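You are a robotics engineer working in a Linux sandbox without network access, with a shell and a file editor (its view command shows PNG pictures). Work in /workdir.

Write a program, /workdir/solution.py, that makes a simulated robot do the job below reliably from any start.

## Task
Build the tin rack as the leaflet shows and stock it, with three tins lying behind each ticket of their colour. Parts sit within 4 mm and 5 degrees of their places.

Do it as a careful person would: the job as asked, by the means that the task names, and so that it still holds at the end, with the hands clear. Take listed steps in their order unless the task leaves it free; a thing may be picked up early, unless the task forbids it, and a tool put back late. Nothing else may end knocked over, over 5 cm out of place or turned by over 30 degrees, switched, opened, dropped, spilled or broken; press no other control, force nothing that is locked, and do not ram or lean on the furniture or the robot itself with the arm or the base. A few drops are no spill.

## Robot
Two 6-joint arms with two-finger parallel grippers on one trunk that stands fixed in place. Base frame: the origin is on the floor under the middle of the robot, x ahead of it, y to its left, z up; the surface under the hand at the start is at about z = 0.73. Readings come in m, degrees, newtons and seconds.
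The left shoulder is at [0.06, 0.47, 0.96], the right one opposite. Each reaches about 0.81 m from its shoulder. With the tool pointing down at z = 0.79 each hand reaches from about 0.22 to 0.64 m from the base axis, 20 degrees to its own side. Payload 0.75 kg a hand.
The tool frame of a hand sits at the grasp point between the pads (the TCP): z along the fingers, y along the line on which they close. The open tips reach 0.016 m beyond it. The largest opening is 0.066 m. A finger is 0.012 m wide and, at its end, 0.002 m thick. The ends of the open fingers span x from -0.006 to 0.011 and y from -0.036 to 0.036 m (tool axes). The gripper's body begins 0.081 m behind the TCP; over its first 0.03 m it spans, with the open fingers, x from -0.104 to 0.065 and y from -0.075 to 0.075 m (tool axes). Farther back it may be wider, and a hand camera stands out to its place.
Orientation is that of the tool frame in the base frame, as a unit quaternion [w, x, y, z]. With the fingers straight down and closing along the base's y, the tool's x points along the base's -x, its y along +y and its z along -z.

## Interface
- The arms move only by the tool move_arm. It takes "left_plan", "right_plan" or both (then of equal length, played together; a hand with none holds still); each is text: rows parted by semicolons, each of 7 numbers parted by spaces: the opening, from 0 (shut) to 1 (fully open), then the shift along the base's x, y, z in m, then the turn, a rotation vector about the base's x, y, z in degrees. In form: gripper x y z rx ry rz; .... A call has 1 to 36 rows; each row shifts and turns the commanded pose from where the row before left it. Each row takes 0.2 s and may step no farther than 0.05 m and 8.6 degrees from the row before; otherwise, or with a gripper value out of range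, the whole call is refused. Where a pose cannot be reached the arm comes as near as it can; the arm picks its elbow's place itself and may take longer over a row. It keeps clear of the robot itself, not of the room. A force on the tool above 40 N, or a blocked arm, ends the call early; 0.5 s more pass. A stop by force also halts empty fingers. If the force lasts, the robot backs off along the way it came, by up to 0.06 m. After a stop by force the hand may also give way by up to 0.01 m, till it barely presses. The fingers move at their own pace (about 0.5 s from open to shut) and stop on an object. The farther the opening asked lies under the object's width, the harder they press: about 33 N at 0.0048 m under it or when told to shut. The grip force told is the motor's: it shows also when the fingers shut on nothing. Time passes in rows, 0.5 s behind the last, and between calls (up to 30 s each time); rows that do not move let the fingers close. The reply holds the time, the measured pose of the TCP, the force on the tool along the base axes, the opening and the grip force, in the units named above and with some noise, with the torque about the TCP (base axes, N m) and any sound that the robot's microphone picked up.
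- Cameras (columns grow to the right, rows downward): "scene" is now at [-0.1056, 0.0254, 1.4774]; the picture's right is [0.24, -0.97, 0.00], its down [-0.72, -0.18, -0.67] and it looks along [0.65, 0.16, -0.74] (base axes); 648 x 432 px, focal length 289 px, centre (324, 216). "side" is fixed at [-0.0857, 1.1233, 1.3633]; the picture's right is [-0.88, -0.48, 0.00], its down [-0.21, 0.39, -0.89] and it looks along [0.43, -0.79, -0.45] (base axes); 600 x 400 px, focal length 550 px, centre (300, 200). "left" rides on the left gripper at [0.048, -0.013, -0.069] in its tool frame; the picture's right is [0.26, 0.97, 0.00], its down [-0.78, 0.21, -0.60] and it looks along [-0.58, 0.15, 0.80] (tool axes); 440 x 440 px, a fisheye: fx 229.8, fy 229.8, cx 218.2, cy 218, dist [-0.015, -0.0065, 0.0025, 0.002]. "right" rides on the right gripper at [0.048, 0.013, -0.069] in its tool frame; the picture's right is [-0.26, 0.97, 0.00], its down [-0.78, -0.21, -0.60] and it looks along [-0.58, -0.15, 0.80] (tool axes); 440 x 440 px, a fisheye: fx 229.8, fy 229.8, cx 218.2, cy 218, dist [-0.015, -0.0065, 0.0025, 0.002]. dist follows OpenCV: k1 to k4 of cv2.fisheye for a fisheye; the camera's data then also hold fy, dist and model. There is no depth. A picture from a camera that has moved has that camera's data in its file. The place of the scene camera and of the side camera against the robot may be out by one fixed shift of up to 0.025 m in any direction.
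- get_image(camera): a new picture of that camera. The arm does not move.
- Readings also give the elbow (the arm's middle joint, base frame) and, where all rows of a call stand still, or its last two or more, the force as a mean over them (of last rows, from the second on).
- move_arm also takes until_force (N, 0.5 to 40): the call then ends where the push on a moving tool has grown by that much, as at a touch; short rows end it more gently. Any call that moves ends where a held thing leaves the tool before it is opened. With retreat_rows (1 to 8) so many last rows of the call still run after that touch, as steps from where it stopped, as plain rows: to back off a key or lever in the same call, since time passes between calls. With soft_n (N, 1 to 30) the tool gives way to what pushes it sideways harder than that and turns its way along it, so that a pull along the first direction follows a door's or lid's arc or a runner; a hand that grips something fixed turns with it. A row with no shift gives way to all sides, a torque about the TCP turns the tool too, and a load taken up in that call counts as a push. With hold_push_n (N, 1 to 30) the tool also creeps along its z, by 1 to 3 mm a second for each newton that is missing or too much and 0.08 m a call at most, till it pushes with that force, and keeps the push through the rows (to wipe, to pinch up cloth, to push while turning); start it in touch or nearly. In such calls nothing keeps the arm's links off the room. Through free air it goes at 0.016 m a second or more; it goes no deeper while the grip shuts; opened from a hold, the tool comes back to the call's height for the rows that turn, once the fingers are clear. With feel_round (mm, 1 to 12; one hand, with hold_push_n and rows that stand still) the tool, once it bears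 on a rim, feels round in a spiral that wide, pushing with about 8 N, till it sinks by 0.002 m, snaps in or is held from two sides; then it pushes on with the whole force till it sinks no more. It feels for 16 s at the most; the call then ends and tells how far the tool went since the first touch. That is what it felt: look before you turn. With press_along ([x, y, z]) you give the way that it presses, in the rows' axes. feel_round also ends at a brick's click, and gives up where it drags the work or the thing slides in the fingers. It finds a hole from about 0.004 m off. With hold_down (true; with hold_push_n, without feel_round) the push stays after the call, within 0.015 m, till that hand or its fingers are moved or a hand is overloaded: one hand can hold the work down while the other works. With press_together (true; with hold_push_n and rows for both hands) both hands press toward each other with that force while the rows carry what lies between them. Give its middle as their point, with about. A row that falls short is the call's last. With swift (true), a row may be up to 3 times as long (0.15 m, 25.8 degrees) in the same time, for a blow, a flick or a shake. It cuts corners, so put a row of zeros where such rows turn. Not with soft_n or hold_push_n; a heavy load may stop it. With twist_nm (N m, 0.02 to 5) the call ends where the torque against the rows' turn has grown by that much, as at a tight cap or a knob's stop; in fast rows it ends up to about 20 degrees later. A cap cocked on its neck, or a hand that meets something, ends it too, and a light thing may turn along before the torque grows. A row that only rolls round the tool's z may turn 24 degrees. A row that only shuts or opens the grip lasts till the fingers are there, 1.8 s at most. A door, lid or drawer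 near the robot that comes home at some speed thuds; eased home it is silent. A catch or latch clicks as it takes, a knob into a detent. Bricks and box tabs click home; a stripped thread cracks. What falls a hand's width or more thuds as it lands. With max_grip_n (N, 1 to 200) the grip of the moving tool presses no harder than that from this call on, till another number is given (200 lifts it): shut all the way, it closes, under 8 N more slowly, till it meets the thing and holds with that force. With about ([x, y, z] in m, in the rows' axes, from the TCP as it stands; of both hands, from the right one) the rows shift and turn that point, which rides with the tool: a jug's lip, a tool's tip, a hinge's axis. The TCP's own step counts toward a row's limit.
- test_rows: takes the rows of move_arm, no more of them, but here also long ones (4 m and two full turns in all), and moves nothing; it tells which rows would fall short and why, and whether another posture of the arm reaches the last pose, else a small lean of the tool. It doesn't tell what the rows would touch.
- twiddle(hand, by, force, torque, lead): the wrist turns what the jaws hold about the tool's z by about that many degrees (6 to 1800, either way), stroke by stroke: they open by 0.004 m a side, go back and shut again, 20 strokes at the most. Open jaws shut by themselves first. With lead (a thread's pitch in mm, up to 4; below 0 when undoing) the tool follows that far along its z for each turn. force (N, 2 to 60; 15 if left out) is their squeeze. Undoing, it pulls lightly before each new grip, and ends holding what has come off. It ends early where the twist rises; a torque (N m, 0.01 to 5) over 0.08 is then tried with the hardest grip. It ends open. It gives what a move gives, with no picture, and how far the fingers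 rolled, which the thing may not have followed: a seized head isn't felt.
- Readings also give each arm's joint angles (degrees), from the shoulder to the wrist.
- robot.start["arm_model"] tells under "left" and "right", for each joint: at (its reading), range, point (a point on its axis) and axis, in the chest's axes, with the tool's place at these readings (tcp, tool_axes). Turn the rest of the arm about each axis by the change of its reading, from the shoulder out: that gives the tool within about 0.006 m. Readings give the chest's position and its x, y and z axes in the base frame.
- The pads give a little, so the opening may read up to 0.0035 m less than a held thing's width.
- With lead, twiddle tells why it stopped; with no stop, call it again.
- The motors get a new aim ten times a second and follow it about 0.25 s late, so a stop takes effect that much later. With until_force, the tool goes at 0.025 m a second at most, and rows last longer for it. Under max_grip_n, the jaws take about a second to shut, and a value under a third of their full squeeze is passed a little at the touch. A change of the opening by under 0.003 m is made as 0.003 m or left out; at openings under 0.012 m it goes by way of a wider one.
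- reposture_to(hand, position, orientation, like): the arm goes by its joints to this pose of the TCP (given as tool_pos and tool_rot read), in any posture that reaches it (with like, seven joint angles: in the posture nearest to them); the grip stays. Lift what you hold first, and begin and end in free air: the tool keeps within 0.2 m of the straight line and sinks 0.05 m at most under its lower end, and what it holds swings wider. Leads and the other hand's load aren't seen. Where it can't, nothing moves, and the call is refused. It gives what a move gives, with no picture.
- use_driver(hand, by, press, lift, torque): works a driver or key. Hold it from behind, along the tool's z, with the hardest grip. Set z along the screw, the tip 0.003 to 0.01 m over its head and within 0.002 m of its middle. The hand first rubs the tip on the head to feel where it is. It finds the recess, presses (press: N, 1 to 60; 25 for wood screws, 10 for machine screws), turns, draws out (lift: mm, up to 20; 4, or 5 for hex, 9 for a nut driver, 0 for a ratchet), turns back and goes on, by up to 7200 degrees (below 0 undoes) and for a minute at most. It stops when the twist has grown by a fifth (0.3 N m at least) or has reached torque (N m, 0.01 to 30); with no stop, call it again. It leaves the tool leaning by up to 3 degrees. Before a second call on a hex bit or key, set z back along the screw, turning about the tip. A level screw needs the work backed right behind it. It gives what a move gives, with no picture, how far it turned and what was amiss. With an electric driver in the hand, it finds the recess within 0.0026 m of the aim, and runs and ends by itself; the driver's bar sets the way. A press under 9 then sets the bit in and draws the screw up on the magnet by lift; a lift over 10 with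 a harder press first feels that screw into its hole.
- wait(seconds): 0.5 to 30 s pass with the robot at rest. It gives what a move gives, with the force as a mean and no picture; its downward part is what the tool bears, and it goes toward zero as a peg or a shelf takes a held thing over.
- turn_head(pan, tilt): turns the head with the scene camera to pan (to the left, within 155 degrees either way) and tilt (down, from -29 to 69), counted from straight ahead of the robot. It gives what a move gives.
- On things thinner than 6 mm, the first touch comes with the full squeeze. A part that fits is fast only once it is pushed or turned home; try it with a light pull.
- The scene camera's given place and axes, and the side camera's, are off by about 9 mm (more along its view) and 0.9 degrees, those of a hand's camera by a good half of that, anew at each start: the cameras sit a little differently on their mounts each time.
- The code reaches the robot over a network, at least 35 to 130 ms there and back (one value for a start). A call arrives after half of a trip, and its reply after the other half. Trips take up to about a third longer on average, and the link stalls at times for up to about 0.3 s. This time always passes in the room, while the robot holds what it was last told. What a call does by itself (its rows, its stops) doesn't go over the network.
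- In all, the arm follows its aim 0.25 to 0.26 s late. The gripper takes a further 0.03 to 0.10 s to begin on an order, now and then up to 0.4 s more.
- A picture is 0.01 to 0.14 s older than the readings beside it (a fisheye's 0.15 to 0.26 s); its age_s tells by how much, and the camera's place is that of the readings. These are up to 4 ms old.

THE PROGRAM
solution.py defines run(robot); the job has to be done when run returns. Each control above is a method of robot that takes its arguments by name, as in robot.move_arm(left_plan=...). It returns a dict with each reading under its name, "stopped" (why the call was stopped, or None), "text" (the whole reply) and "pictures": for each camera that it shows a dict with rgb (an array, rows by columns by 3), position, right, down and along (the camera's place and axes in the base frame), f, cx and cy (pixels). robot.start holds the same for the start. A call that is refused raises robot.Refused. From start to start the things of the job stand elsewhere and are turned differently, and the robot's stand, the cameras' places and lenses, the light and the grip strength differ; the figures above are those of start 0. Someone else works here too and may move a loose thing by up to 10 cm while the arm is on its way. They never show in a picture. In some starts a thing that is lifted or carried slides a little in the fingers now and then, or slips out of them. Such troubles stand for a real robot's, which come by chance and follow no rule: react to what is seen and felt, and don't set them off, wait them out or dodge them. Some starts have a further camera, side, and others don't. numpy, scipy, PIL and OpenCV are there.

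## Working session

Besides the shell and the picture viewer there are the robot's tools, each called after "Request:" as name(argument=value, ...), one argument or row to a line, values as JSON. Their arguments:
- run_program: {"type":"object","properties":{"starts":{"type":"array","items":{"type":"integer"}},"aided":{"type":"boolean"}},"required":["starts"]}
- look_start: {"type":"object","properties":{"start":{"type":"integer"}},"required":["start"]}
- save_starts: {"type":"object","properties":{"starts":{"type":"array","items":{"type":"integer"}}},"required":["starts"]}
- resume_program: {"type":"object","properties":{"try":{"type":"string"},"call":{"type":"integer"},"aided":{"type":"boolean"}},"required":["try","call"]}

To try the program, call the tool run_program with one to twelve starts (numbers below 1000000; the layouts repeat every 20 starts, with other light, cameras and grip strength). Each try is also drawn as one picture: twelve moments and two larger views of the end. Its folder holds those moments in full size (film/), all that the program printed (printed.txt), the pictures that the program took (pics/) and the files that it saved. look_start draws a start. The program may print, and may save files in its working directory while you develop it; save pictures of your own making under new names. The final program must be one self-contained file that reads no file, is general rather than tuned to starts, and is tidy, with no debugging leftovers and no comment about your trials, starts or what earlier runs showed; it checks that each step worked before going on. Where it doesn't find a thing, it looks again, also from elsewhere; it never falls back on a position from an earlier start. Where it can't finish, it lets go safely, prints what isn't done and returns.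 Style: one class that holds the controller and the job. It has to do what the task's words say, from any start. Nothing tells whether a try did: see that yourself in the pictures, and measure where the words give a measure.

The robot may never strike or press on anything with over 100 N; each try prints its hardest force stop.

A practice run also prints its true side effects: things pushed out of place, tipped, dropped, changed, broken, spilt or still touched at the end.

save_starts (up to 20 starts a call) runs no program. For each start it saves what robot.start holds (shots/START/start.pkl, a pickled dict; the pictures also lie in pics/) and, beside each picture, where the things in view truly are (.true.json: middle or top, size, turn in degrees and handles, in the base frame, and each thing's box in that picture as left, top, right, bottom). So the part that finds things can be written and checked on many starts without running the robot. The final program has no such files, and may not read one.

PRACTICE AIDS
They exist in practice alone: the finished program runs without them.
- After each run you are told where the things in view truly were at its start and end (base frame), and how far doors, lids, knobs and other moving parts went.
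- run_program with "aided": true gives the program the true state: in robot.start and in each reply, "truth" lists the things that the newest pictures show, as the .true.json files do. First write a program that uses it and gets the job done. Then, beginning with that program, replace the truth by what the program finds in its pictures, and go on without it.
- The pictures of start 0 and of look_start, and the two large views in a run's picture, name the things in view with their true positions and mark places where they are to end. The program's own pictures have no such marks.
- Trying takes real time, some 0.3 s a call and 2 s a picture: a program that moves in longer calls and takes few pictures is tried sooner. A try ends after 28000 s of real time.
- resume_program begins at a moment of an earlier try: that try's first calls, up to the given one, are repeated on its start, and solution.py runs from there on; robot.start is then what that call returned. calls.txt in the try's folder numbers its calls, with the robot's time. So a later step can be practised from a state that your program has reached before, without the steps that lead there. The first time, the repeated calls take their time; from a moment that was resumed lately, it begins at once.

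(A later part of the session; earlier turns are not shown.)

Request:
run_program(
  starts=[400,401,402,403,404,405,406,408,409,410,411,412],
  aided=true,
)

```text
start 400: the program ran to its end; ended at 3700 s after 438 calls; force stops 0; side effects: tr bar on the floor; picture: runs/019_start400/film.png
truly, at the start (base frame, m): tin rack base middle [0.511, 0.097, 0.738], turned -92.0 degrees; ramp middle [0.36, 0.417, 0.763], turned 180.0 degrees; tomato ticket middle [0.438, 0.277, 0.752], turned 0.0 degrees; small tomato puree tin middle [0.437, -0.211, 0.761], turned -92.0 degrees; small tomato puree tin middle [0.356, -0.118, 0.761], turned -92.0 degrees; small tomato puree tin middle [0.518, -0.304, 0.761], turned -92.0 degrees; ramp middle [0.438, 0.417, 0.763], turned 180.0 degrees; peas ticket middle [0.516, 0.277, 0.752], turned 0.0 degrees; small garden pea tin middle [0.35, -0.298, 0.761], turned -92.0 degrees; small garden pea tin middle [0.524, -0.124, 0.761], turned -92.0 degrees; small garden pea tin middle [0.44, -0.121, 0.761], turned -92.0 degrees; ramp middle [0.516, 0.417, 0.763], turned 180.0 degrees; milk ticket middle [0.36, 0.277, 0.752], turned 0.0 degrees; small milk tin middle [0.521, -0.214, 0.761], turned -92.0 degrees; small milk tin middle [0.434, -0.301, 0.761], turned -92.0 degrees; small milk tin middle [0.353, -0.208, 0.761], turned -92.0 degrees
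truly, at the end (base frame, m): tin rack base middle [0.511, 0.098, 0.738], turned -92.0 degrees; ramp middle [0.516, 0.178, 0.763], turned -92.0 degrees; tomato ticket middle [0.438, 0.277, 0.752], turned 0.0 degrees; small tomato puree tin middle [0.437, -0.211, 0.761], turned -92.0 degrees; small tomato puree tin middle [0.356, -0.118, 0.761], turned -92.0 degrees; small tomato puree tin middle [0.518, -0.303, 0.761], turned -92.0 degrees; ramp middle [0.511, 0.016, 0.763], turned -92.0 degrees; peas ticket middle [0.516, 0.277, 0.752], turned 0.0 degrees; small garden pea tin middle [0.35, -0.298, 0.761], turned -92.0 degrees; small garden pea tin middle [0.524, -0.123, 0.761], turned -92.0 degrees; small garden pea tin middle [0.44, -0.121, 0.761], turned -92.0 degrees; ramp middle [0.514, 0.097, 0.763], turned -92.0 degrees; milk ticket middle [0.36, 0.277, 0.752], turned 0.0 degrees; small milk tin middle [0.521, -0.213, 0.761], turned -92.0 degrees; small milk tin middle [0.434, -0.3, 0.761], turned -92.0 degrees; small milk tin middle [0.353, -0.208, 0.761], turned -92.0 degrees
Setback: the header would not go into its place
Setback: the header is not to be found
Setback: something lies on the header
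gave up: no header is left for an empty place
cpu 4714 pics 179 DROP(lift) divider 9@109 slip divider 9@111 search divider 9@116 DROP(carry) header 21@194 slip header 21@196 search header 21@201 inhand header 21@208 inhand header 21@210 inhand header 21@212 inhand header 21@214 inhand header 21@216 inhand header 21@218 inhand header 21@220 inhand header 21@222 slip header 21@224 search header 21@258 setback header 21@260 search header 21@281 search header 21@356 FAILED setback header 21@356 search header 21@404 search header 21@416 search header 21@433 setback header 21@433

start 401: the program ran to its end; ended at 565 s after 197 calls; force stops 0; side effects: none; picture: runs/019_start401/film.png
truly, at the start (base frame, m): tin rack base middle [0.437, 0.041, 0.738], turned -86.0 degrees; ramp middle [0.31, 0.367, 0.763], turned 180.0 degrees; tomato ticket middle [0.388, 0.227, 0.752], turned 0.0 degrees; small tomato puree tin middle [0.386, -0.292, 0.761], turned -92.0 degrees; small tomato puree tin middle [0.306, -0.199, 0.761], turned -92.0 degrees; small tomato puree tin middle [0.467, -0.385, 0.761], turned -92.0 degrees; ramp middle [0.388, 0.367, 0.763], turned 180.0 degrees; peas ticket middle [0.466, 0.227, 0.752], turned 0.0 degrees; small garden pea tin middle [0.299, -0.379, 0.761], turned -92.0 degrees; small garden pea tin middle [0.474, -0.205, 0.761], turned -92.0 degrees; small garden pea tin middle [0.39, -0.202, 0.761], turned -92.0 degrees; ramp middle [0.466, 0.367, 0.763], turned 180.0 degrees; milk ticket middle [0.31, 0.227, 0.752], turned 0.0 degrees; small milk tin middle [0.47, -0.295, 0.761], turned -92.0 degrees; small milk tin middle [0.383, -0.382, 0.761], turned -92.0 degrees; small milk tin middle [0.302, -0.289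, 0.761], turned -92.0 degrees
truly, at the end (base frame, m): tin rack base middle [0.437, 0.042, 0.738], turned -86.0 degrees; ramp middle [0.435, 0.122, 0.763], turned -86.0 degrees; tomato ticket middle [0.389, 0.227, 0.752], turned 0.0 degrees; small tomato puree tin middle [0.386, -0.292, 0.761], turned -92.0 degrees; small tomato puree tin middle [0.306, -0.199, 0.761], turned -92.0 degrees; small tomato puree tin middle [0.467, -0.385, 0.761], turned -92.0 degrees; ramp middle [0.445, -0.04, 0.763], turned -86.0 degrees; peas ticket middle [0.464, 0.228, 0.752], turned -6.0 degrees; small garden pea tin middle [0.299, -0.379, 0.761], turned -92.0 degrees; small garden pea tin middle [0.474, -0.205, 0.761], turned -92.0 degrees; small garden pea tin middle [0.39, -0.202, 0.761], turned -92.0 degrees; ramp middle [0.44, 0.042, 0.763], turned -86.0 degrees; milk ticket middle [0.311, 0.227, 0.752], turned 0.0 degrees; small milk tin middle [0.47, -0.295, 0.761], turned -92.0 degrees; small milk tin middle [0.383, -0.382, 0.761], turned -92.0 degrees; small milk tin middle [0.302, -0.289, 0.761], turned -92.0 degrees
Setback: no hand can bring the divider to its place
Setback: something lies on the divider
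Setback: no hand can bring the divider to its place
gave up: no divider is left for an empty place
cpu 377 pics 77 DROP(carry) divider 8@112 slip divider 8@114 search divider 8@119 setback divider 8@119 search divider 8@123 setback divider 8@188 search divider 8@193 setback divider 8@193

start 402: the program ran to its end; ended at 926 s after 356 calls; force stops 0; side effects: none; picture: runs/019_start402/film.png
truly, at the start (base frame, m): tin rack base middle [0.544, 0.149, 0.738], turned -90.0 degrees; ramp middle [0.36, 0.467, 0.763], turned 180.0 degrees; tomato ticket middle [0.438, 0.327, 0.752], turned 0.0 degrees; small tomato puree tin middle [0.438, -0.16, 0.761], turned -92.0 degrees; small tomato puree tin middle [0.358, -0.067, 0.761], turned -92.0 degrees; small tomato puree tin middle [0.519, -0.254, 0.761], turned -92.0 degrees; ramp middle [0.438, 0.467, 0.763], turned 180.0 degrees; peas ticket middle [0.516, 0.327, 0.752], turned 0.0 degrees; small garden pea tin middle [0.351, -0.247, 0.761], turned -92.0 degrees; small garden pea tin middle [0.526, -0.074, 0.761], turned -92.0 degrees; small garden pea tin middle [0.442, -0.07, 0.761], turned -92.0 degrees; ramp middle [0.516, 0.467, 0.763], turned 180.0 degrees; milk ticket middle [0.36, 0.327, 0.752], turned 0.0 degrees; small milk tin middle [0.522, -0.164, 0.761], turned -92.0 degrees; small milk tin middle [0.435, -0.25, 0.761], turned -92.0 degrees; small milk tin middle [0.354, -0.157, 0.761], turned -92.0 degrees
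truly, at the end (base frame, m): tin rack base middle [0.46, 0.13, 0.738], turned -87.0 degrees; ramp middle [0.458, 0.211, 0.763], turned -87.0 degrees; tomato ticket middle [0.357, 0.206, 0.796], turned -87.0 degrees; small tomato puree tin middle [0.436, -0.16, 0.761], turned -92.0 degrees; small tomato puree tin middle [0.356, -0.067, 0.761], turned -92.0 degrees; small tomato puree tin middle [0.517, -0.254, 0.761], turned -92.0 degrees; ramp middle [0.463, 0.13, 0.763], turned -87.0 degrees; peas ticket middle [0.362, 0.124, 0.798], turned -57.0 degrees; small garden pea tin middle [0.349, -0.247, 0.761], turned -92.0 degrees; small garden pea tin middle [0.524, -0.074, 0.761], turned -92.0 degrees; small garden pea tin middle [0.439, -0.07, 0.761], turned -92.0 degrees; ramp middle [0.468, 0.049, 0.763], turned -87.0 degrees; milk ticket middle [0.367, 0.043, 0.796], turned -87.0 degrees; small milk tin middle [0.52, -0.164, 0.761], turned -92.0 degrees; small milk tin middle [0.433, -0.25, 0.761], turned -92.0 degrees; small milk tin middle [0.353, -0.157, 0.761], turned -92.0 degrees
all done
cpu 455 pics 126 search base@34 slide base@50 DROP(lift) divider 10@194 slip divider 10@196 search divider 10@201 search header 21@229 DROP(lift) header 21@235 slip header 21@237 search header 21@242 DROP(carry) ticket 7@300 slip ticket 7@302 search ticket 7@307

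start 403: the program ran to its end; ended at 1017 s after 364 calls; force stops 0; side effects: none; picture: runs/019_start403/film.png
truly, at the start (base frame, m): tin rack base middle [0.482, 0.048, 0.738], turned -92.0 degrees; ramp middle [0.31, 0.367, 0.763], turned 180.0 degrees; tomato ticket middle [0.388, 0.227, 0.752], turned 0.0 degrees; small tomato puree tin middle [0.385, -0.261, 0.761], turned -90.0 degrees; small tomato puree tin middle [0.302, -0.171, 0.761], turned -90.0 degrees; small tomato puree tin middle [0.468, -0.352, 0.761], turned -90.0 degrees; ramp middle [0.388, 0.367, 0.763], turned 180.0 degrees; peas ticket middle [0.466, 0.227, 0.752], turned 0.0 degrees; small garden pea tin middle [0.3, -0.351, 0.761], turned -90.0 degrees; small garden pea tin middle [0.47, -0.172, 0.761], turned -90.0 degrees; small garden pea tin middle [0.386, -0.171, 0.761], turned -90.0 degrees; ramp middle [0.466, 0.367, 0.763], turned 180.0 degrees; milk ticket middle [0.31, 0.227, 0.752], turned 0.0 degrees; small milk tin middle [0.469, -0.262, 0.761], turned -90.0 degrees; small milk tin middle [0.384, -0.351, 0.761], turned -90.0 degrees; small milk tin middle [0.301, -0.261, 0.761], turned -90.0 degrees
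truly, at the end (base frame, m): tin rack base middle [0.483, 0.048, 0.738], turned -92.0 degrees; ramp middle [0.482, -0.033, 0.763], turned -92.0 degrees; tomato ticket middle [0.387, 0.133, 0.796], turned 88.0 degrees; small tomato puree tin middle [0.385, -0.261, 0.761], turned -90.0 degrees; small tomato puree tin middle [0.302, -0.171, 0.761], turned -90.0 degrees; small tomato puree tin middle [0.468, -0.352, 0.761], turned -90.0 degrees; ramp middle [0.488, 0.129, 0.763], turned -92.0 degrees; peas ticket middle [0.384, 0.052, 0.796], turned -92.0 degrees; small garden pea tin middle [0.3, -0.351, 0.761], turned -90.0 degrees; small garden pea tin middle [0.47, -0.172, 0.761], turned -90.0 degrees; small garden pea tin middle [0.385, -0.187, 0.761], turned -90.0 degrees; ramp middle [0.485, 0.048, 0.763], turned -92.0 degrees; milk ticket middle [0.38, -0.029, 0.796], turned -92.0 degrees; small milk tin middle [0.469, -0.262, 0.761], turned -90.0 degrees; small milk tin middle [0.384, -0.351, 0.761], turned -90.0 degrees; small milk tin middle [0.301, -0.261, 0.761], turned -90.0 degrees
all done
cpu 453 pics 133 slip ramp 4@72 search ramp 4@77 DROP(lift) divider 10@171 slip divider 10@173 search divider 10@178 DROP(carry) header 21@205 slip header 21@207 search header 21@212 DROP(lift) ticket 6@301 slip ticket 6@303 search ticket 6@309 search ticket 6@315 search ticket 6@323

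start 404: the program ran to its end; ended at 4459 s after 455 calls; force stops 0; side effects: tr panel2 on the floor; picture: runs/019_start404/film.png
truly, at the start (base frame, m): tin rack base middle [0.501, 0.048, 0.738], turned -92.0 degrees; ramp middle [0.36, 0.367, 0.763], turned 180.0 degrees; tomato ticket middle [0.438, 0.227, 0.752], turned 0.0 degrees; small tomato puree tin middle [0.426, -0.253, 0.761], turned -91.0 degrees; small tomato puree tin middle [0.343, -0.162, 0.761], turned -91.0 degrees; small tomato puree tin middle [0.509, -0.344, 0.761], turned -91.0 degrees; ramp middle [0.438, 0.367, 0.763], turned 180.0 degrees; peas ticket middle [0.516, 0.227, 0.752], turned 0.0 degrees; small garden pea tin middle [0.341, -0.342, 0.761], turned -91.0 degrees; small garden pea tin middle [0.511, -0.164, 0.761], turned -91.0 degrees; small garden pea tin middle [0.427, -0.163, 0.761], turned -91.0 degrees; ramp middle [0.516, 0.367, 0.763], turned 180.0 degrees; milk ticket middle [0.36, 0.227, 0.752], turned 0.0 degrees; small milk tin middle [0.51, -0.254, 0.761], turned -91.0 degrees; small milk tin middle [0.425, -0.343, 0.761], turned -91.0 degrees; small milk tin middle [0.342, -0.252, 0.761], turned -91.0 degrees
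truly, at the end (base frame, m): tin rack base middle [0.501, 0.048, 0.738], turned -92.0 degrees; ramp middle [0.501, -0.033, 0.763], turned -92.0 degrees; tomato ticket middle [0.438, 0.226, 0.752], turned 0.0 degrees; small tomato puree tin middle [0.426, -0.253, 0.761], turned -91.0 degrees; small tomato puree tin middle [0.343, -0.162, 0.761], turned -91.0 degrees; small tomato puree tin middle [0.509, -0.344, 0.761], turned -91.0 degrees; ramp middle [0.507, 0.129, 0.763], turned -92.0 degrees; peas ticket middle [0.515, 0.227, 0.752], turned 3.0 degrees; small garden pea tin middle [0.341, -0.342, 0.761], turned -91.0 degrees; small garden pea tin middle [0.511, -0.164, 0.761], turned -91.0 degrees; small garden pea tin middle [0.427, -0.163, 0.761], turned -91.0 degrees; ramp middle [0.504, 0.048, 0.763], turned -92.0 degrees; milk ticket middle [0.359, 0.227, 0.752], turned 0.0 degrees; small milk tin middle [0.51, -0.254, 0.761], turned -91.0 degrees; small milk tin middle [0.425, -0.343, 0.761], turned -91.0 degrees; small milk tin middle [0.342, -0.252, 0.761], turned -91.0 degrees
Setback: the divider is not to be found
Setback: the divider is not to be found
Setback: the divider is not to be found
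gave up: no divider is left for an empty place
cpu 5328 pics 191 slip ramp 2@51 search ramp 2@56 slip ramp 4@85 search ramp 4@90 DROP(carry) divider 10@177 slip divider 10@179 search divider 10@251 FAILED setback divider 10@251 search divider 10@315 FAILED search divider 10@386 FAILED setback divider 10@386 search divider 10@450 FAILED setback divider 10@450

start 405: the program ran to its end; ended at 744 s after 333 calls; force stops 0; side effects: none; picture: runs/019_start405/film.png
truly, at the start (base frame, m): tin rack base middle [0.452, 0.027, 0.738], turned -96.0 degrees; ramp middle [0.31, 0.367, 0.763], turned 180.0 degrees; tomato ticket middle [0.388, 0.227, 0.752], turned 0.0 degrees; small tomato puree tin middle [0.387, -0.289, 0.761], turned -93.0 degrees; small tomato puree tin middle [0.308, -0.195, 0.761], turned -93.0 degrees; small tomato puree tin middle [0.467, -0.383, 0.761], turned -93.0 degrees; ramp middle [0.388, 0.367, 0.763], turned 180.0 degrees; peas ticket middle [0.466, 0.227, 0.752], turned 0.0 degrees; small garden pea tin middle [0.299, -0.375, 0.761], turned -93.0 degrees; small garden pea tin middle [0.475, -0.203, 0.761], turned -93.0 degrees; small garden pea tin middle [0.392, -0.199, 0.761], turned -93.0 degrees; ramp middle [0.466, 0.367, 0.763], turned 180.0 degrees; milk ticket middle [0.31, 0.227, 0.752], turned 0.0 degrees; small milk tin middle [0.471, -0.293, 0.761], turned -93.0 degrees; small milk tin middle [0.383, -0.379, 0.761], turned -93.0 degrees; small milk tin middle [0.303, -0.285, 0.761], turned -93.0 degrees
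truly, at the end (base frame, m): tin rack base middle [0.452, 0.028, 0.738], turned -96.0 degrees; ramp middle [0.446, -0.053, 0.763], turned -96.0 degrees; tomato ticket middle [0.363, 0.119, 0.796], turned -95.0 degrees; small tomato puree tin middle [0.387, -0.289, 0.761], turned -93.0 degrees; small tomato puree tin middle [0.308, -0.195, 0.761], turned -93.0 degrees; small tomato puree tin middle [0.467, -0.383, 0.761], turned -93.0 degrees; ramp middle [0.463, 0.108, 0.763], turned -96.0 degrees; peas ticket middle [0.353, 0.038, 0.796], turned -96.0 degrees; small garden pea tin middle [0.299, -0.375, 0.761], turned -93.0 degrees; small garden pea tin middle [0.475, -0.203, 0.761], turned -93.0 degrees; small garden pea tin middle [0.392, -0.199, 0.761], turned -93.0 degrees; ramp middle [0.454, 0.028, 0.763], turned -96.0 degrees; milk ticket middle [0.346, -0.043, 0.796], turned -96.0 degrees; small milk tin middle [0.47, -0.293, 0.761], turned -93.0 degrees; small milk tin middle [0.383, -0.379, 0.761], turned -93.0 degrees; small milk tin middle [0.303, -0.285, 0.761], turned -93.0 degrees
all done
cpu 178 pics 125 DROP(lift) divider 9@185 DROP(carry) header 21@210 slip header 21@212 search header 21@217 DROP(lift) ticket 5@255 slip ticket 5@257 search ticket 5@262

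start 406: the program ran to its end; ended at 917 s after 351 calls; force stops 0; side effects: none; picture: runs/019_start406/film.png
truly, at the start (base frame, m): tin rack base middle [0.466, -0.054, 0.738], turned -92.0 degrees; ramp middle [0.31, 0.267, 0.763], turned 180.0 degrees; tomato ticket middle [0.388, 0.127, 0.752], turned 0.0 degrees; small tomato puree tin middle [0.39, -0.367, 0.761], turned -91.0 degrees; small tomato puree tin middle [0.308, -0.276, 0.761], turned -91.0 degrees; small tomato puree tin middle [0.472, -0.459, 0.761], turned -91.0 degrees; ramp middle [0.388, 0.267, 0.763], turned 180.0 degrees; peas ticket middle [0.466, 0.127, 0.752], turned 0.0 degrees; small garden pea tin middle [0.304, -0.455, 0.761], turned -91.0 degrees; small garden pea tin middle [0.476, -0.279, 0.761], turned -91.0 degrees; small garden pea tin middle [0.392, -0.277, 0.761], turned -91.0 degrees; ramp middle [0.466, 0.267, 0.763], turned 180.0 degrees; milk ticket middle [0.31, 0.127, 0.752], turned 0.0 degrees; small milk tin middle [0.474, -0.369, 0.761], turned -91.0 degrees; small milk tin middle [0.388, -0.457, 0.761], turned -91.0 degrees; small milk tin middle [0.306, -0.366, 0.761], turned -91.0 degrees
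truly, at the end (base frame, m): tin rack base middle [0.466, -0.054, 0.738], turned -92.0 degrees; ramp middle [0.468, -0.054, 0.763], turned -92.0 degrees; tomato ticket middle [0.369, 0.03, 0.796], turned -92.0 degrees; small tomato puree tin middle [0.39, -0.367, 0.761], turned -91.0 degrees; small tomato puree tin middle [0.308, -0.276, 0.761], turned -91.0 degrees; small tomato puree tin middle [0.472, -0.459, 0.761], turned -91.0 degrees; ramp middle [0.466, -0.135, 0.763], turned -92.0 degrees; peas ticket middle [0.367, -0.052, 0.796], turned -92.0 degrees; small garden pea tin middle [0.304, -0.455, 0.761], turned -91.0 degrees; small garden pea tin middle [0.476, -0.279, 0.761], turned -91.0 degrees; small garden pea tin middle [0.392, -0.277, 0.761], turned -91.0 degrees; ramp middle [0.47, 0.027, 0.763], turned -92.0 degrees; milk ticket middle [0.365, -0.132, 0.796], turned -92.0 degrees; small milk tin middle [0.474, -0.369, 0.761], turned -91.0 degrees; small milk tin middle [0.388, -0.457, 0.761], turned -91.0 degrees; small milk tin middle [0.306, -0.365, 0.761], turned -91.0 degrees
all done
cpu 389 pics 119 DROP(lift) divider 10@183 slip divider 10@185 search divider 10@192 search divider 10@203 DROP(lift) header 21@240 slip header 21@242 search header 21@247 DROP(lift) ticket 7@293 slip ticket 7@295 search ticket 7@300

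start 408: the program ran to its end; ended at 1062 s after 354 calls; force stops 0; side effects: none; picture: runs/019_start408/film.png
truly, at the start (base frame, m): tin rack base middle [0.489, 0.031, 0.738], turned -89.0 degrees; ramp middle [0.31, 0.367, 0.763], turned 180.0 degrees; tomato ticket middle [0.388, 0.227, 0.752], turned 0.0 degrees; small tomato puree tin middle [0.388, -0.271, 0.761], turned -88.0 degrees; small tomato puree tin middle [0.3, -0.184, 0.761], turned -88.0 degrees; small tomato puree tin middle [0.475, -0.357, 0.761], turned -88.0 degrees; ramp middle [0.388, 0.367, 0.763], turned 180.0 degrees; peas ticket middle [0.466, 0.227, 0.752], turned 0.0 degrees; small garden pea tin middle [0.308, -0.364, 0.761], turned -88.0 degrees; small garden pea tin middle [0.468, -0.177, 0.761], turned -88.0 degrees; small garden pea tin middle [0.384, -0.181, 0.761], turned -88.0 degrees; ramp middle [0.466, 0.367, 0.763], turned 180.0 degrees; milk ticket middle [0.31, 0.227, 0.752], turned 0.0 degrees; small milk tin middle [0.472, -0.267, 0.761], turned -88.0 degrees; small milk tin middle [0.391, -0.361, 0.761], turned -88.0 degrees; small milk tin middle [0.304, -0.274, 0.761], turned -88.0 degrees
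truly, at the end (base frame, m): tin rack base middle [0.489, 0.032, 0.738], turned -89.0 degrees; ramp middle [0.49, 0.113, 0.763], turned -89.0 degrees; tomato ticket middle [0.389, 0.112, 0.796], turned -89.0 degrees; small tomato puree tin middle [0.39, -0.271, 0.761], turned -87.0 degrees; small tomato puree tin middle [0.302, -0.185, 0.761], turned -87.0 degrees; small tomato puree tin middle [0.478, -0.357, 0.761], turned -87.0 degrees; ramp middle [0.493, -0.049, 0.763], turned -89.0 degrees; peas ticket middle [0.39, 0.03, 0.796], turned -89.0 degrees; small garden pea tin middle [0.31, -0.364, 0.761], turned -87.0 degrees; small garden pea tin middle [0.47, -0.177, 0.761], turned -87.0 degrees; small garden pea tin middle [0.386, -0.181, 0.761], turned -87.0 degrees; ramp middle [0.492, 0.032, 0.763], turned -89.0 degrees; milk ticket middle [0.392, -0.051, 0.796], turned -89.0 degrees; small milk tin middle [0.474, -0.267, 0.761], turned -87.0 degrees; small milk tin middle [0.394, -0.36, 0.761], turned -87.0 degrees; small milk tin middle [0.306, -0.274, 0.761], turned -87.0 degrees
all done
cpu 654 pics 129 DROP(carry) divider 9@141 slip divider 9@143 search divider 9@148 search divider 10@171 search header 21@200 DROP(carry) header 21@208 slip header 21@210 search header 21@217 DROP(carry) ticket 5@273 slip ticket 5@275 search ticket 5@286

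start 409: the program ran to its end; ended at 1430 s after 323 calls; force stops 0; side effects: none; picture: runs/019_start409/film.png
truly, at the start (base frame, m): tin rack base middle [0.524, 0.09, 0.738], turned -90.0 degrees; ramp middle [0.36, 0.417, 0.763], turned 180.0 degrees; tomato ticket middle [0.438, 0.277, 0.752], turned 0.0 degrees; small tomato puree tin middle [0.429, -0.213, 0.761], turned -94.0 degrees; small tomato puree tin middle [0.35, -0.118, 0.761], turned -94.0 degrees; small tomato puree tin middle [0.507, -0.308, 0.761], turned -94.0 degrees; ramp middle [0.438, 0.417, 0.763], turned 180.0 degrees; peas ticket middle [0.516, 0.277, 0.752], turned 0.0 degrees; small garden pea tin middle [0.339, -0.298, 0.761], turned -94.0 degrees; small garden pea tin middle [0.518, -0.129, 0.761], turned -94.0 degrees; small garden pea tin middle [0.434, -0.124, 0.761], turned -94.0 degrees; ramp middle [0.516, 0.417, 0.763], turned 180.0 degrees; milk ticket middle [0.36, 0.277, 0.752], turned 0.0 degrees; small milk tin middle [0.512, -0.219, 0.761], turned -94.0 degrees; small milk tin middle [0.423, -0.303, 0.761], turned -94.0 degrees; small milk tin middle [0.345, -0.208, 0.761], turned -94.0 degrees
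truly, at the end (base frame, m): tin rack base middle [0.524, 0.09, 0.738], turned -90.0 degrees; ramp middle [0.528, 0.009, 0.763], turned -90.0 degrees; tomato ticket middle [0.446, 0.281, 0.752], turned 0.0 degrees; small tomato puree tin middle [0.429, -0.213, 0.761], turned -94.0 degrees; small tomato puree tin middle [0.35, -0.118, 0.761], turned -94.0 degrees; small tomato puree tin middle [0.507, -0.308, 0.761], turned -94.0 degrees; ramp middle [0.527, 0.171, 0.763], turned -90.0 degrees; peas ticket middle [0.488, 0.284, 0.735], turned -10.0 degrees; small garden pea tin middle [0.339, -0.298, 0.761], turned -94.0 degrees; small garden pea tin middle [0.518, -0.129, 0.761], turned -94.0 degrees; small garden pea tin middle [0.434, -0.124, 0.761], turned -94.0 degrees; ramp middle [0.527, 0.09, 0.763], turned -90.0 degrees; milk ticket middle [0.369, 0.282, 0.752], turned -1.0 degrees; small milk tin middle [0.512, -0.219, 0.761], turned -94.0 degrees; small milk tin middle [0.423, -0.303, 0.761], turned -94.0 degrees; small milk tin middle [0.345, -0.208, 0.761], turned -94.0 degrees
Setback: the divider would not go into its place
Setback: no hand can bring the header to its place
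Setback: no hand can bring the header to its place
Setback: no hand can bring the header to its place
gave up: no header is left for an empty place
cpu 1544 pics 112 slip ramp 3@31 search ramp 3@36 DROP(carry) divider 8@102 slip divider 8@104 search divider 8@109 search divider 8@120 search divider 8@131 search divider 8@142 slip divider 8@152 search divider 8@157 setback divider 8@172 search divider 9@182 search tin 18@234 search divider 8@260 search header 21@298 DROP(lift) header 21@304 slip header 21@306 search header 21@311 setback header 21@311 search header 21@315 setback header 21@315 search header 21@319 setback header 21@319

start 410: the program ran to its end; ended at 3032 s after 670 calls; force stops 0; side effects: none; picture: runs/019_start410/film.png
truly, at the start (base frame, m): tin rack base middle [0.448, 0.032, 0.738], turned -96.0 degrees; ramp middle [0.31, 0.367, 0.763], turned 180.0 degrees; tomato ticket middle [0.388, 0.227, 0.752], turned 0.0 degrees; small tomato puree tin middle [0.377, -0.277, 0.761], turned -90.0 degrees; small tomato puree tin middle [0.293, -0.187, 0.761], turned -90.0 degrees; small tomato puree tin middle [0.461, -0.367, 0.761], turned -90.0 degrees; ramp middle [0.388, 0.367, 0.763], turned 180.0 degrees; peas ticket middle [0.466, 0.227, 0.752], turned 0.0 degrees; small garden pea tin middle [0.293, -0.367, 0.761], turned -90.0 degrees; small garden pea tin middle [0.461, -0.187, 0.761], turned -90.0 degrees; small garden pea tin middle [0.377, -0.187, 0.761], turned -90.0 degrees; ramp middle [0.466, 0.367, 0.763], turned 180.0 degrees; milk ticket middle [0.31, 0.227, 0.752], turned 0.0 degrees; small milk tin middle [0.461, -0.277, 0.761], turned -90.0 degrees; small milk tin middle [0.377, -0.367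, 0.761], turned -90.0 degrees; small milk tin middle [0.293, -0.277, 0.761], turned -90.0 degrees
truly, at the end (base frame, m): tin rack base middle [0.446, 0.034, 0.738], turned -96.0 degrees; ramp middle [0.441, -0.047, 0.763], turned -96.0 degrees; tomato ticket middle [0.387, 0.228, 0.752], turned 0.0 degrees; small tomato puree tin middle [0.375, -0.273, 0.761], turned -90.0 degrees; small tomato puree tin middle [0.291, -0.186, 0.761], turned -90.0 degrees; small tomato puree tin middle [0.458, -0.367, 0.761], turned -90.0 degrees; ramp middle [0.458, 0.113, 0.763], turned -96.0 degrees; peas ticket middle [0.465, 0.227, 0.752], turned 0.0 degrees; small garden pea tin middle [0.29, -0.366, 0.761], turned -90.0 degrees; small garden pea tin middle [0.459, -0.187, 0.761], turned -90.0 degrees; small garden pea tin middle [0.375, -0.187, 0.761], turned -90.0 degrees; ramp middle [0.448, 0.034, 0.763], turned -96.0 degrees; milk ticket middle [0.283, 0.224, 0.758], turned 0.0 degrees; small milk tin middle [0.459, -0.277, 0.761], turned -90.0 degrees; small milk tin middle [0.375, -0.348, 0.761], turned -90.0 degrees; small milk tin middle [0.291, -0.276, 0.761], turned -90.0 degrees
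Setback: the ticket is not to be found
Setback: the ticket is not to be found
Setback: the ticket is not to be found
gave up: no ticket is left for an empty place
cpu 1792 pics 282 DROP(lift) divider 8@115 slip divider 8@117 search divider 8@122 DROP(lift) header 21@188 slip header 21@190 search header 21@195 DROP(lift) ticket 5@233 slip ticket 5@235 search ticket 5@241 search ticket 5@310 FAILED setback ticket 5@310 search ticket 5@364 search ticket 5@377 search ticket 5@406 search ticket 5@445 search ticket 5@465 search ticket 5@476 search ticket 5@509 search ticket 5@520 search ticket 5@593 FAILED setback ticket 5@593 search tin 17@597 search ticket 5@661 FAILED setback ticket 5@661 search tin 16@665

start 411: the program ran to its end; ended at 642 s after 212 calls; force stops 0; side effects: none; picture: runs/019_start411/film.png
truly, at the start (base frame, m): tin rack base middle [0.512, 0.143, 0.738], turned -90.0 degrees; ramp middle [0.36, 0.467, 0.763], turned 180.0 degrees; tomato ticket middle [0.438, 0.327, 0.752], turned 0.0 degrees; small tomato puree tin middle [0.427, -0.172, 0.761], turned -92.0 degrees; small tomato puree tin middle [0.347, -0.079, 0.761], turned -92.0 degrees; small tomato puree tin middle [0.508, -0.265, 0.761], turned -92.0 degrees; ramp middle [0.438, 0.467, 0.763], turned 180.0 degrees; peas ticket middle [0.516, 0.327, 0.752], turned 0.0 degrees; small garden pea tin middle [0.34, -0.259, 0.761], turned -92.0 degrees; small garden pea tin middle [0.514, -0.085, 0.761], turned -92.0 degrees; small garden pea tin middle [0.43, -0.082, 0.761], turned -92.0 degrees; ramp middle [0.516, 0.467, 0.763], turned 180.0 degrees; milk ticket middle [0.36, 0.327, 0.752], turned 0.0 degrees; small milk tin middle [0.511, -0.175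, 0.761], turned -92.0 degrees; small milk tin middle [0.424, -0.262, 0.761], turned -92.0 degrees; small milk tin middle [0.343, -0.169, 0.761], turned -92.0 degrees
truly, at the end (base frame, m): tin rack base middle [0.51, 0.144, 0.738], turned -90.0 degrees; ramp middle [0.513, 0.144, 0.763], turned -90.0 degrees; tomato ticket middle [0.436, 0.327, 0.752], turned 0.0 degrees; small tomato puree tin middle [0.427, -0.172, 0.761], turned -92.0 degrees; small tomato puree tin middle [0.347, -0.079, 0.761], turned -92.0 degrees; small tomato puree tin middle [0.508, -0.265, 0.761], turned -92.0 degrees; ramp middle [0.513, 0.225, 0.763], turned -90.0 degrees; peas ticket middle [0.514, 0.327, 0.752], turned 0.0 degrees; small garden pea tin middle [0.34, -0.259, 0.761], turned -92.0 degrees; small garden pea tin middle [0.514, -0.085, 0.761], turned -92.0 degrees; small garden pea tin middle [0.43, -0.082, 0.761], turned -92.0 degrees; ramp middle [0.513, 0.063, 0.763], turned -90.0 degrees; milk ticket middle [0.358, 0.327, 0.752], turned 0.0 degrees; small milk tin middle [0.511, -0.175, 0.761], turned -92.0 degrees; small milk tin middle [0.424, -0.262, 0.761], turned -92.0 degrees; small milk tin middle [0.343, -0.169, 0.761], turned -92.0 degrees
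Setback: no hand can bring the header to its place
Setback: no hand can bring the header to its place
Setback: no hand can bring the header to its place
gave up: no header is left for an empty place
cpu 426 pics 80 DROP(carry) divider 8@92 slip divider 8@94 search divider 8@99 DROP(carry) header 21@192 slip header 21@194 search header 21@199 setback header 21@199 search header 21@203 setback header 21@203 search header 21@207 setback header 21@207

start 412: the program ran to its end; ended at 5083 s after 825 calls; force stops 6, the hardest at 46 N; side effects: tr panel0 on the floor; picture: runs/019_start412/film.png
truly, at the start (base frame, m): tin rack base middle [0.514, 0.147, 0.738], turned -88.0 degrees; ramp middle [0.36, 0.467, 0.763], turned 180.0 degrees; tomato ticket middle [0.438, 0.327, 0.752], turned 0.0 degrees; small tomato puree tin middle [0.435, -0.167, 0.761], turned -87.0 degrees; small tomato puree tin middle [0.347, -0.081, 0.761], turned -87.0 degrees; small tomato puree tin middle [0.524, -0.253, 0.761], turned -87.0 degrees; ramp middle [0.438, 0.467, 0.763], turned 180.0 degrees; peas ticket middle [0.516, 0.327, 0.752], turned 0.0 degrees; small garden pea tin middle [0.356, -0.261, 0.761], turned -87.0 degrees; small garden pea tin middle [0.515, -0.073, 0.761], turned -87.0 degrees; small garden pea tin middle [0.431, -0.077, 0.761], turned -87.0 degrees; ramp middle [0.516, 0.467, 0.763], turned 180.0 degrees; milk ticket middle [0.36, 0.327, 0.752], turned 0.0 degrees; small milk tin middle [0.519, -0.163, 0.761], turned -87.0 degrees; small milk tin middle [0.44, -0.257, 0.761], turned -87.0 degrees; small milk tin middle [0.352, -0.171, 0.761], turned -87.0 degrees
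truly, at the end (base frame, m): tin rack base middle [0.518, 0.145, 0.738], turned -89.0 degrees; ramp middle [0.52, 0.226, 0.763], turned -89.0 degrees; tomato ticket middle [0.574, 0.534, 0.756], turned -145.0 degrees; small tomato puree tin middle [0.435, -0.167, 0.761], turned -87.0 degrees; small tomato puree tin middle [0.347, -0.081, 0.761], turned -87.0 degrees; small tomato puree tin middle [0.524, -0.253, 0.761], turned -87.0 degrees; ramp middle [0.521, 0.145, 0.763], turned -89.0 degrees; peas ticket middle [0.511, 0.491, 0.756], turned -145.0 degrees; small garden pea tin middle [0.356, -0.261, 0.761], turned -87.0 degrees; small garden pea tin middle [0.515, -0.073, 0.761], turned -87.0 degrees; small garden pea tin middle [0.431, -0.077, 0.761], turned -87.0 degrees; ramp middle [0.522, 0.064, 0.763], turned -89.0 degrees; milk ticket middle [0.614, 0.618, 0.731], turned -117.0 degrees; small milk tin middle [0.519, -0.163, 0.761], turned -87.0 degrees; small milk tin middle [0.44, -0.257, 0.761], turned -87.0 degrees; small milk tin middle [0.352, -0.171, 0.761], turned -87.0 degrees
Setback: the divider would not go into its place
Setback: the parts tray is not to be found
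Setback: the parts tray is not to be found
Setback: the parts tray is not to be found
Setback: the parts tray is not to be found
Setback: the parts tray is not to be found
Setback: the parts tray is not to be found
gave up: no divider is left for an empty place
cpu 4128 pics 372 DROP(lift) divider 8@88 slip divider 8@90 search divider 8@97 search divider 8@109 inhand divider 8@118 setback divider 8@249 search parts tray@310 FAILED search divider 8@346 search parts tray@398 FAILED setback divider 9@398 search parts tray@450 FAILED search divider 9@456 search parts tray@508 FAILED setback divider 10@508 search divider 10@534 search parts tray@615 FAILED setback divider 9@615 search divider 9@619 search parts tray@671 FAILED setback divider 10@671 search divider 10@677 search parts tray@760 FAILED setback divider 9@760 search divider 9@764 search parts tray@816 FAILED setback divider 10@816 search divider 10@820
```

```bash
cd /workdir; ls; cat build.sh; wc -l src/*.py
```

```text
a_depth.py
a_fam.py
a_fr2.py
a_fr3.py
a_fr4.py
a_fric.py
a_grip.py
a_joint.py
a_jump.py
a_keep.py
a_kit.py
a_lag.py
a_m.py
a_ortho.py
a_pre.py
a_rim.py
a_show.py
a_stat.py
a_top.py
a_tr.py
a_tray.py
build.sh
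dev.py
dev.txt
e.py
ed.py
eng.py
fake.py
fit_base.pkl
fit_cams.pkl
fit_left.pkl
fit_right.pkl
kin.py
lg.sh
lib.py
lib0.py
m_base.py
m_kin.py
m_kin2.py
m_left.py
m_right.py
mkresume.py
o1.txt
o2.txt
ortho.py
pics
runs
shapes0.py
shots
show.py
showm.py
solution.py
solution_014_dev.py
src
src_013
src_014
src_016
src_017
start0
t_acq.py
t_block.py
t_col.py
t_edge.py
t_ev.py
t_fake.py
t_fam.py
t_far.py
t_fh.py
t_find.py
t_height.py
t_lay.py
t_mount.py
t_piv.py
t_pl.py
t_plan.py
t_raw.py
t_rc.py
t_rect.py
t_replay.py
t_scene.py
t_seq.py
t_stand.py
t_tin.py
t_z.py
t_zoom.py
tools.py
truth.py
v
vis0.py
#!/bin/bash
# build.sh [extra dev files]: lib.py = all but run(); solution.py = lib + extras (or the final file with none)
cd /workdir; cat src/[1-8]*.py src/x_dev.py > lib.py
if [ $# = 0 ]; then cat src/[1-9]*.py > solution.py; else cat lib.py "$@" > solution.py; fi
python -c "import ast;ast.parse(open('solution.py').read())"
   168 src/10_geometry.py
   275 src/20_shapes.py
   233 src/30_vision.py
   232 src/40_estimate.py
   273 src/50_look.py
   250 src/60_motion.py
   191 src/65_find.py
   113 src/70_plan.py
   397 src/80_job.py
    10 src/90_run.py
   103 src/x_dev.py
    51 src/x_drift.py
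    12 src/x_full.py
    87 src/x_show.py
    43 src/x_stress.py
    10 src/x_survey.py
  2448 total
```

```bash
cd /workdir; cat src/90_run.py; cat src/65_find.py
```

```text
def run(robot):
    builder = RackBuilder(robot)
    try:
        builder.work()
    except (RuntimeError, robot.Refused) as trouble:
        print(f"Stopped: {trouble}")
    finally:
        builder.leave()

    # ------------------------------------------------------------ finding a thing again

    def unexplained(self, view, name):
        """The view without the arms and without the edges of the other things."""
        to_camera, known = inv(self.pose(view.camera)), np.zeros(view.usable.shape, np.uint8)
        others = [other for other in self.things if other not in self.family(name) and not self.things[other].doubtful]
        known[pixel_index(view, self.sample(view, others, 1.5).pixels)] = 1
        for piece in self.arm_pieces("left") + self.arm_pieces("right"):
            points = apply(to_camera, skin([piece]))
            points = points[unit(points)[:, 2] > 0.2]
            if len(points) > 2 and piece[0] != view.camera.replace("camera", "lens"):
                cv2.fillConvexPoly(known, cv2.convexHull(project(view, points).astype(np.int32)), 1)
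        free = cv2.dilate(known, np.ones((5, 5), np.uint8)) == 0
        return SimpleNamespace(**{**vars(view), "usable": view.usable & free, "maps": {}})

    def likeness(self, view, name):
        """How well each pixel has a part's colour; labels count double, to make up for lids and lettering."""
        maps, kind = colour_maps(view.image, TABLE_WOOD), self.things[name].kind
        if kind in ("tin", "ticket"):
            return 2 * cv2.morphologyEx(maps[self.colour(name)], cv2.MORPH_CLOSE, np.ones((5, 5), np.uint8))
        return 1 - np.maximum(maps["teal"], maps["label"]) * hasattr(SHAPES[kind], "pads")

    def coloured(self, view, name):
        """How far a thing's outline in the picture, or a tin's label, is filled with its colour."""
        pixels = self.sample(view, [name], 5).pixels
        label = 2 * self.read_colours(view, name)[self.colour(name)] if self.things[name].kind == "tin" else 0
        return np.clip(label, filling(view, self.likeness(view, name), pixels), 1) if len(pixels) else 0.0

    def lettering(self, view, name):
        """How much paler a ticket's upper half, which bears its word, is than its lower half."""
        points = np.array([cuboid(range(-14, 15, 2), [0], zs) for zs in ((24, 26, 28), (8, 10, 12))]) * MM
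        pixels = project(view, apply(inv(self.pose(view.camera)) @ self.pose(name), points))
        colours = view.image[pixel_index(view, pixels)] + 1
        upper, lower = (colours.min(-1) / colours.max(-1)).mean(1)
        return upper - lower

    def relief(self, name, around, reach):
        """How high all other things stand over the table, on a grid of so many cells to each side of a point."""
        unsure = [other for other, thing in self.things.items() if thing.doubtful]
        ground = solids(self.thing_pieces(unsure + self.family(name)))
        steps, levels = np.arange(-reach, reach + 1) * CELL, np.arange(0, 130, 2) * MM
        grid = np.array(cuboid(around[0] + steps, around[1] + steps, [TABLE]))
        inside = clearance(grid[:, None, None] + np.outer(levels + MM, (0, 0, 1))[:, None], ground) < 2.5 * MM
        return (inside * levels).max(1).reshape(len(steps), -1).astype(np.float32)

    def resting_places(self, name, around):
        """The poses in which a thing would lie steady near a point, tile by tile, each with its shifts on that tile."""
        shape, steps = self.things[name].shape, np.arange(-25, 26) * CELL
        core = shape.skin - np.clip(shape.skin - shape.middle, -5 * MM, 5 * MM)
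        reach = int(np.linalg.norm(core - shape.middle, axis=1).max() / CELL) + 1
        windows = sliding_window_view(self.relief(name, around, reach + 25), (51, 51))
        places = np.array(cuboid(around[0] + steps, around[1] + steps, [TABLE]))
        tiles = np.arange(51 * 51).reshape(3, 17, 3, 17).swapaxes(1, 2).reshape(9, -1)
        for yaw in shape.yaws:
            poses = turn(2, yaw * DEG) @ shape.rests
            cells = np.rint(apply(poses, core)[..., :2] / CELL).astype(int) + reach
            depths = -apply(poses, shape.skin)[..., 2].astype(np.float32)
            heights = np.array([[(windows[tuple(cell[low].T)] + depth[low, None, None]).max(0).ravel()
                                 for cell, depth, low in zip(*row)] for row in zip(cells, depths, depths > -MM)])
            steady = heights < minimum_filter(heights, (3, 3, 1)) + 0.5 * MM
            for rest, tile in product(np.ndindex(poses.shape[:2]), tiles):
                chosen = tile[steady[rest][tile]]
                if len(chosen):
                    points = places[chosen] + np.outer(heights[rest][chosen], (0, 0, 1))
                    yield shift(*points.mean(0)) @ poses[rest], points - points.mean(0)

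    def sightings(self, view, name, places):
        """Those of the places at which a thing would best account for the picture's unexplained edges."""
        maps, to_camera = edge_maps(view, 3), inv(self.pose(view.camera))
        members = [("", self.things[part].shape, inv(self.pose(name)) @ self.pose(part)) for part in self.family(name)]
        body, likeness, found, best = solids(members).planes, self.likeness(view, name), [], []
        for T, shifts in places:
            samples = [edge_samples(view, shape, to_camera @ T @ local, 8) for _, shape, local in members]
            points = np.vstack([apply(member[2], edges[0]) for member, edges in zip(members, samples)])
            shown = ~hidden(inv(to_camera @ T)[:3, 3], points, body, np.full(len(body), -0.4 * MM))
            if shown.sum() >= 8:
                directions = direction_index(np.vstack([edges[1] for edges in samples])[shown])
                pixels = project(view, apply(to_camera, apply(T, points[shown]) + shifts[:, None]))
                scores = (maps[(directions, *pixel_index(view, pixels))] - 0.2).sum(1) / np.sqrt(shown.sum())
                scores *= filling(view, likeness, pixels)
                found.append((scores.max(), shift(*shifts[scores.argmax()]) @ T))
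        for _, T in sorted(found, key=lambda sighting: -sighting[0]):
            if len(best) < 16 and not any(alike(T, other, 12, 12) for other in best):
                best.append(T)
        return best

    def plausible(self, name):
        """Whether a thing, as estimated, is neither sunk in the table nor in a part whose place is sure."""
        points = apply(self.pose(name), self.things[name].shape.skin)
        unsure = [other for other, thing in self.things.items() if thing.doubtful or not hasattr(thing.shape, "pads")]
        parts = self.thing_pieces(unsure + self.family(name)) + [("table", ROOM, np.eye(4))]
        return clearance(points, solids(parts)) > -7 * MM

    def evidence(self, view, name):
        """Fits a thing with all that stands on it; tells by how many edge points that beats a chance match."""
        self.loosen(view.camera.split()[0], ARM_DRIFT)
        with self.posed(view.angles):
            count, share = overall(self.fit(view, self.family(name)))
            share *= self.coloured(view, name)
            if self.things[name].kind == "ticket":
                share += 0.4 * self.lettering(view, name)
        return count * (share - (0.45 if self.things[name].kind == "tin" else 0.58))

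    def try_pose(self, name, T, views, leeway=1):
        """What comes of fitting a thing to some views from a pose; the estimate stays as it is."""
        before, shape, camera = self.snapshot(), self.things[name].shape, self.pose(views[0].camera)
        deviations = spread(4, (8, 4, 4)) if hasattr(shape, "pads") else spread((5, 5, 0.2), (0.03, 0.03, 2))
        self.assume(name, inv(self.pose(self.frames[name].parent)) @ T, leeway * deviations, pivot=shift(*shape.middle))
        scores = np.array([self.evidence(view, name) for view in views])
        leaning = 0.15 < abs(self.pose(name)[2, 1]) < 0.97 and self.things[name].kind != "tin"
        fit = SimpleNamespace(total=scores.sum() * (1 - 0.3 * leaning) if self.plausible(name) else -np.inf,
                              pose=camera @ inv(self.pose(views[0].camera)) @ self.pose(name),
                              shown=np.sum(scores > 2), views=views, estimate=self.snapshot())
        self.go_back(before)
        return fit

    def leaders(self, name, fits):
        """The four best fits that put a thing in different places."""
        shape, best = self.things[name].shape, []
        for fit in sorted(fits, key=lambda fit: -fit.total):
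            points = apply(fit.pose, shape.skin)[:, None]
            if all(clearance(points, solids([(name, shape, other.pose)])).max() > 8 * MM for other in best):
                best.append(fit)
        return best[:4]

    def weigh_up(self, name, views, starts, earlier):
        """The leading fits to all views, out of the earlier ones and those that the newest view gives."""
        fits = self.leaders(name, [self.try_pose(name, T, views[-1:]) for T in starts])
        fits = self.leaders(name, fits + [self.try_pose(name, fit.pose, fit.views, 2.5) for fit in fits * 2])
        if len(views) > 1:
            fits = ([self.try_pose(name, fit.pose, views[::-1]) for fit in fits]
                    + [self.try_pose(name, fit.pose, fit.views + views[-1:]) for fit in earlier])
        return self.leaders(name, fits)

    def find_in_hand(self, view, name):
        """Tries whether a held thing has swung round between the pads."""
        pads, before = self.pads_on(self.holder(name), name), self.snapshot()
        fits = [(4, before)]
        for angle in np.arange(-120, 121, 10) * DEG:
            self.assume(name, self.frames[name].local @ pads @ turn(1, angle) @ inv(pads),
                        spread((6, 0, 6), (0, 5, 0)), (0, 2, 4), pads)
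            count, share = self.fit(view, [name])[name]
            fits.append((count * (share * self.coloured(view, name) - 0.55), self.snapshot()))
            self.go_back(before)
        self.go_back(max(fits, key=lambda fit: fit[0])[1])

    def look_down_at(self, point, turn_by, elevation, distance):
        """A picture of a point on the table by the nearest free hand that gets there, or None."""
        free = [hand for hand in HANDS if not self.arms[hand].held]
        for hand in sorted(free, key=lambda hand: abs(self.arms[hand].shoulder[1] - point[1])):
            way = point - self.arms[hand].shoulder
            azimuth = np.arctan2(way[1], way[0]) / DEG + turn_by
            wishes = [(azimuth + swing, elevation + tilt, distance + back, 12) for tilt in (0, -12, 12, -25)
                      for back in (0, 0.05, -0.04) for swing in (0, -20, 20)]
            if OTHER[hand] in free and np.linalg.norm((self.pose(OTHER[hand])[:3, 3] - point)[:2]) < 0.25:
                self.park(OTHER[hand])
            if self.visit(hand, point, wishes):
                return self.look(hand)
        return None

    def find_again(self, name, *guesses):
        """Searches from where a thing was outwards, until several views single out its pose; tells whether they did."""
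        thing, guesses = self.things[name], [self.pose(name), *guesses]
        thing.searches += 1
        labelled = thing.kind in ("tin", "ticket")
        places = [apply(T, thing.shape.middle) * (1, 1, 0) + (0, 0, TABLE + 0.02) for T in guesses]
        grid = np.array(cuboid((0.36, 0.58), np.arange(-0.55, 0.56, 0.22), [TABLE + 0.02]))
        for around in places + sorted(grid, key=lambda point: np.linalg.norm(point - places[0])):
            views, fits, sighted = [], [], False
            for turn_by, elevation in ((0, 65), (45, 50), (-45, 50), (0, 40), (25, 75), (-25, 60)):
                distance = (0.19 if sighted else 0.25) if labelled else 0.28
                view = (sighted or len(views) < 2) and self.look_down_at(around, turn_by, elevation, distance)
                if not view:
                    continue
                rest = self.unexplained(view, name)
                views.append(view if labelled else rest)
                starts = guesses + self.sightings(rest, name, self.resting_places(name, around))
                best, *others = fits = self.weigh_up(name, views, starts, fits)
                lead = 0.6 + 0.08 * len(views)
                if best.shown >= 2 and best.total > 4 and all(fit.total < lead * best.total for fit in others):
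                    self.go_back(best.estimate)
                    # A ticket's two faces look alike, so it counts as facing the way it did.
                    if thing.kind == "ticket" and self.pose(name)[:3, 0] @ guesses[0][:3, 0] < 0:
                        self.hang(name, self.frames[name].parent, turn(2, np.pi))
                    thing.doubtful, thing.misses = False, 0
                    return True
                sighted = best.total > 2
                if sighted:
                    around = apply(best.pose, thing.shape.middle)
        return False
```

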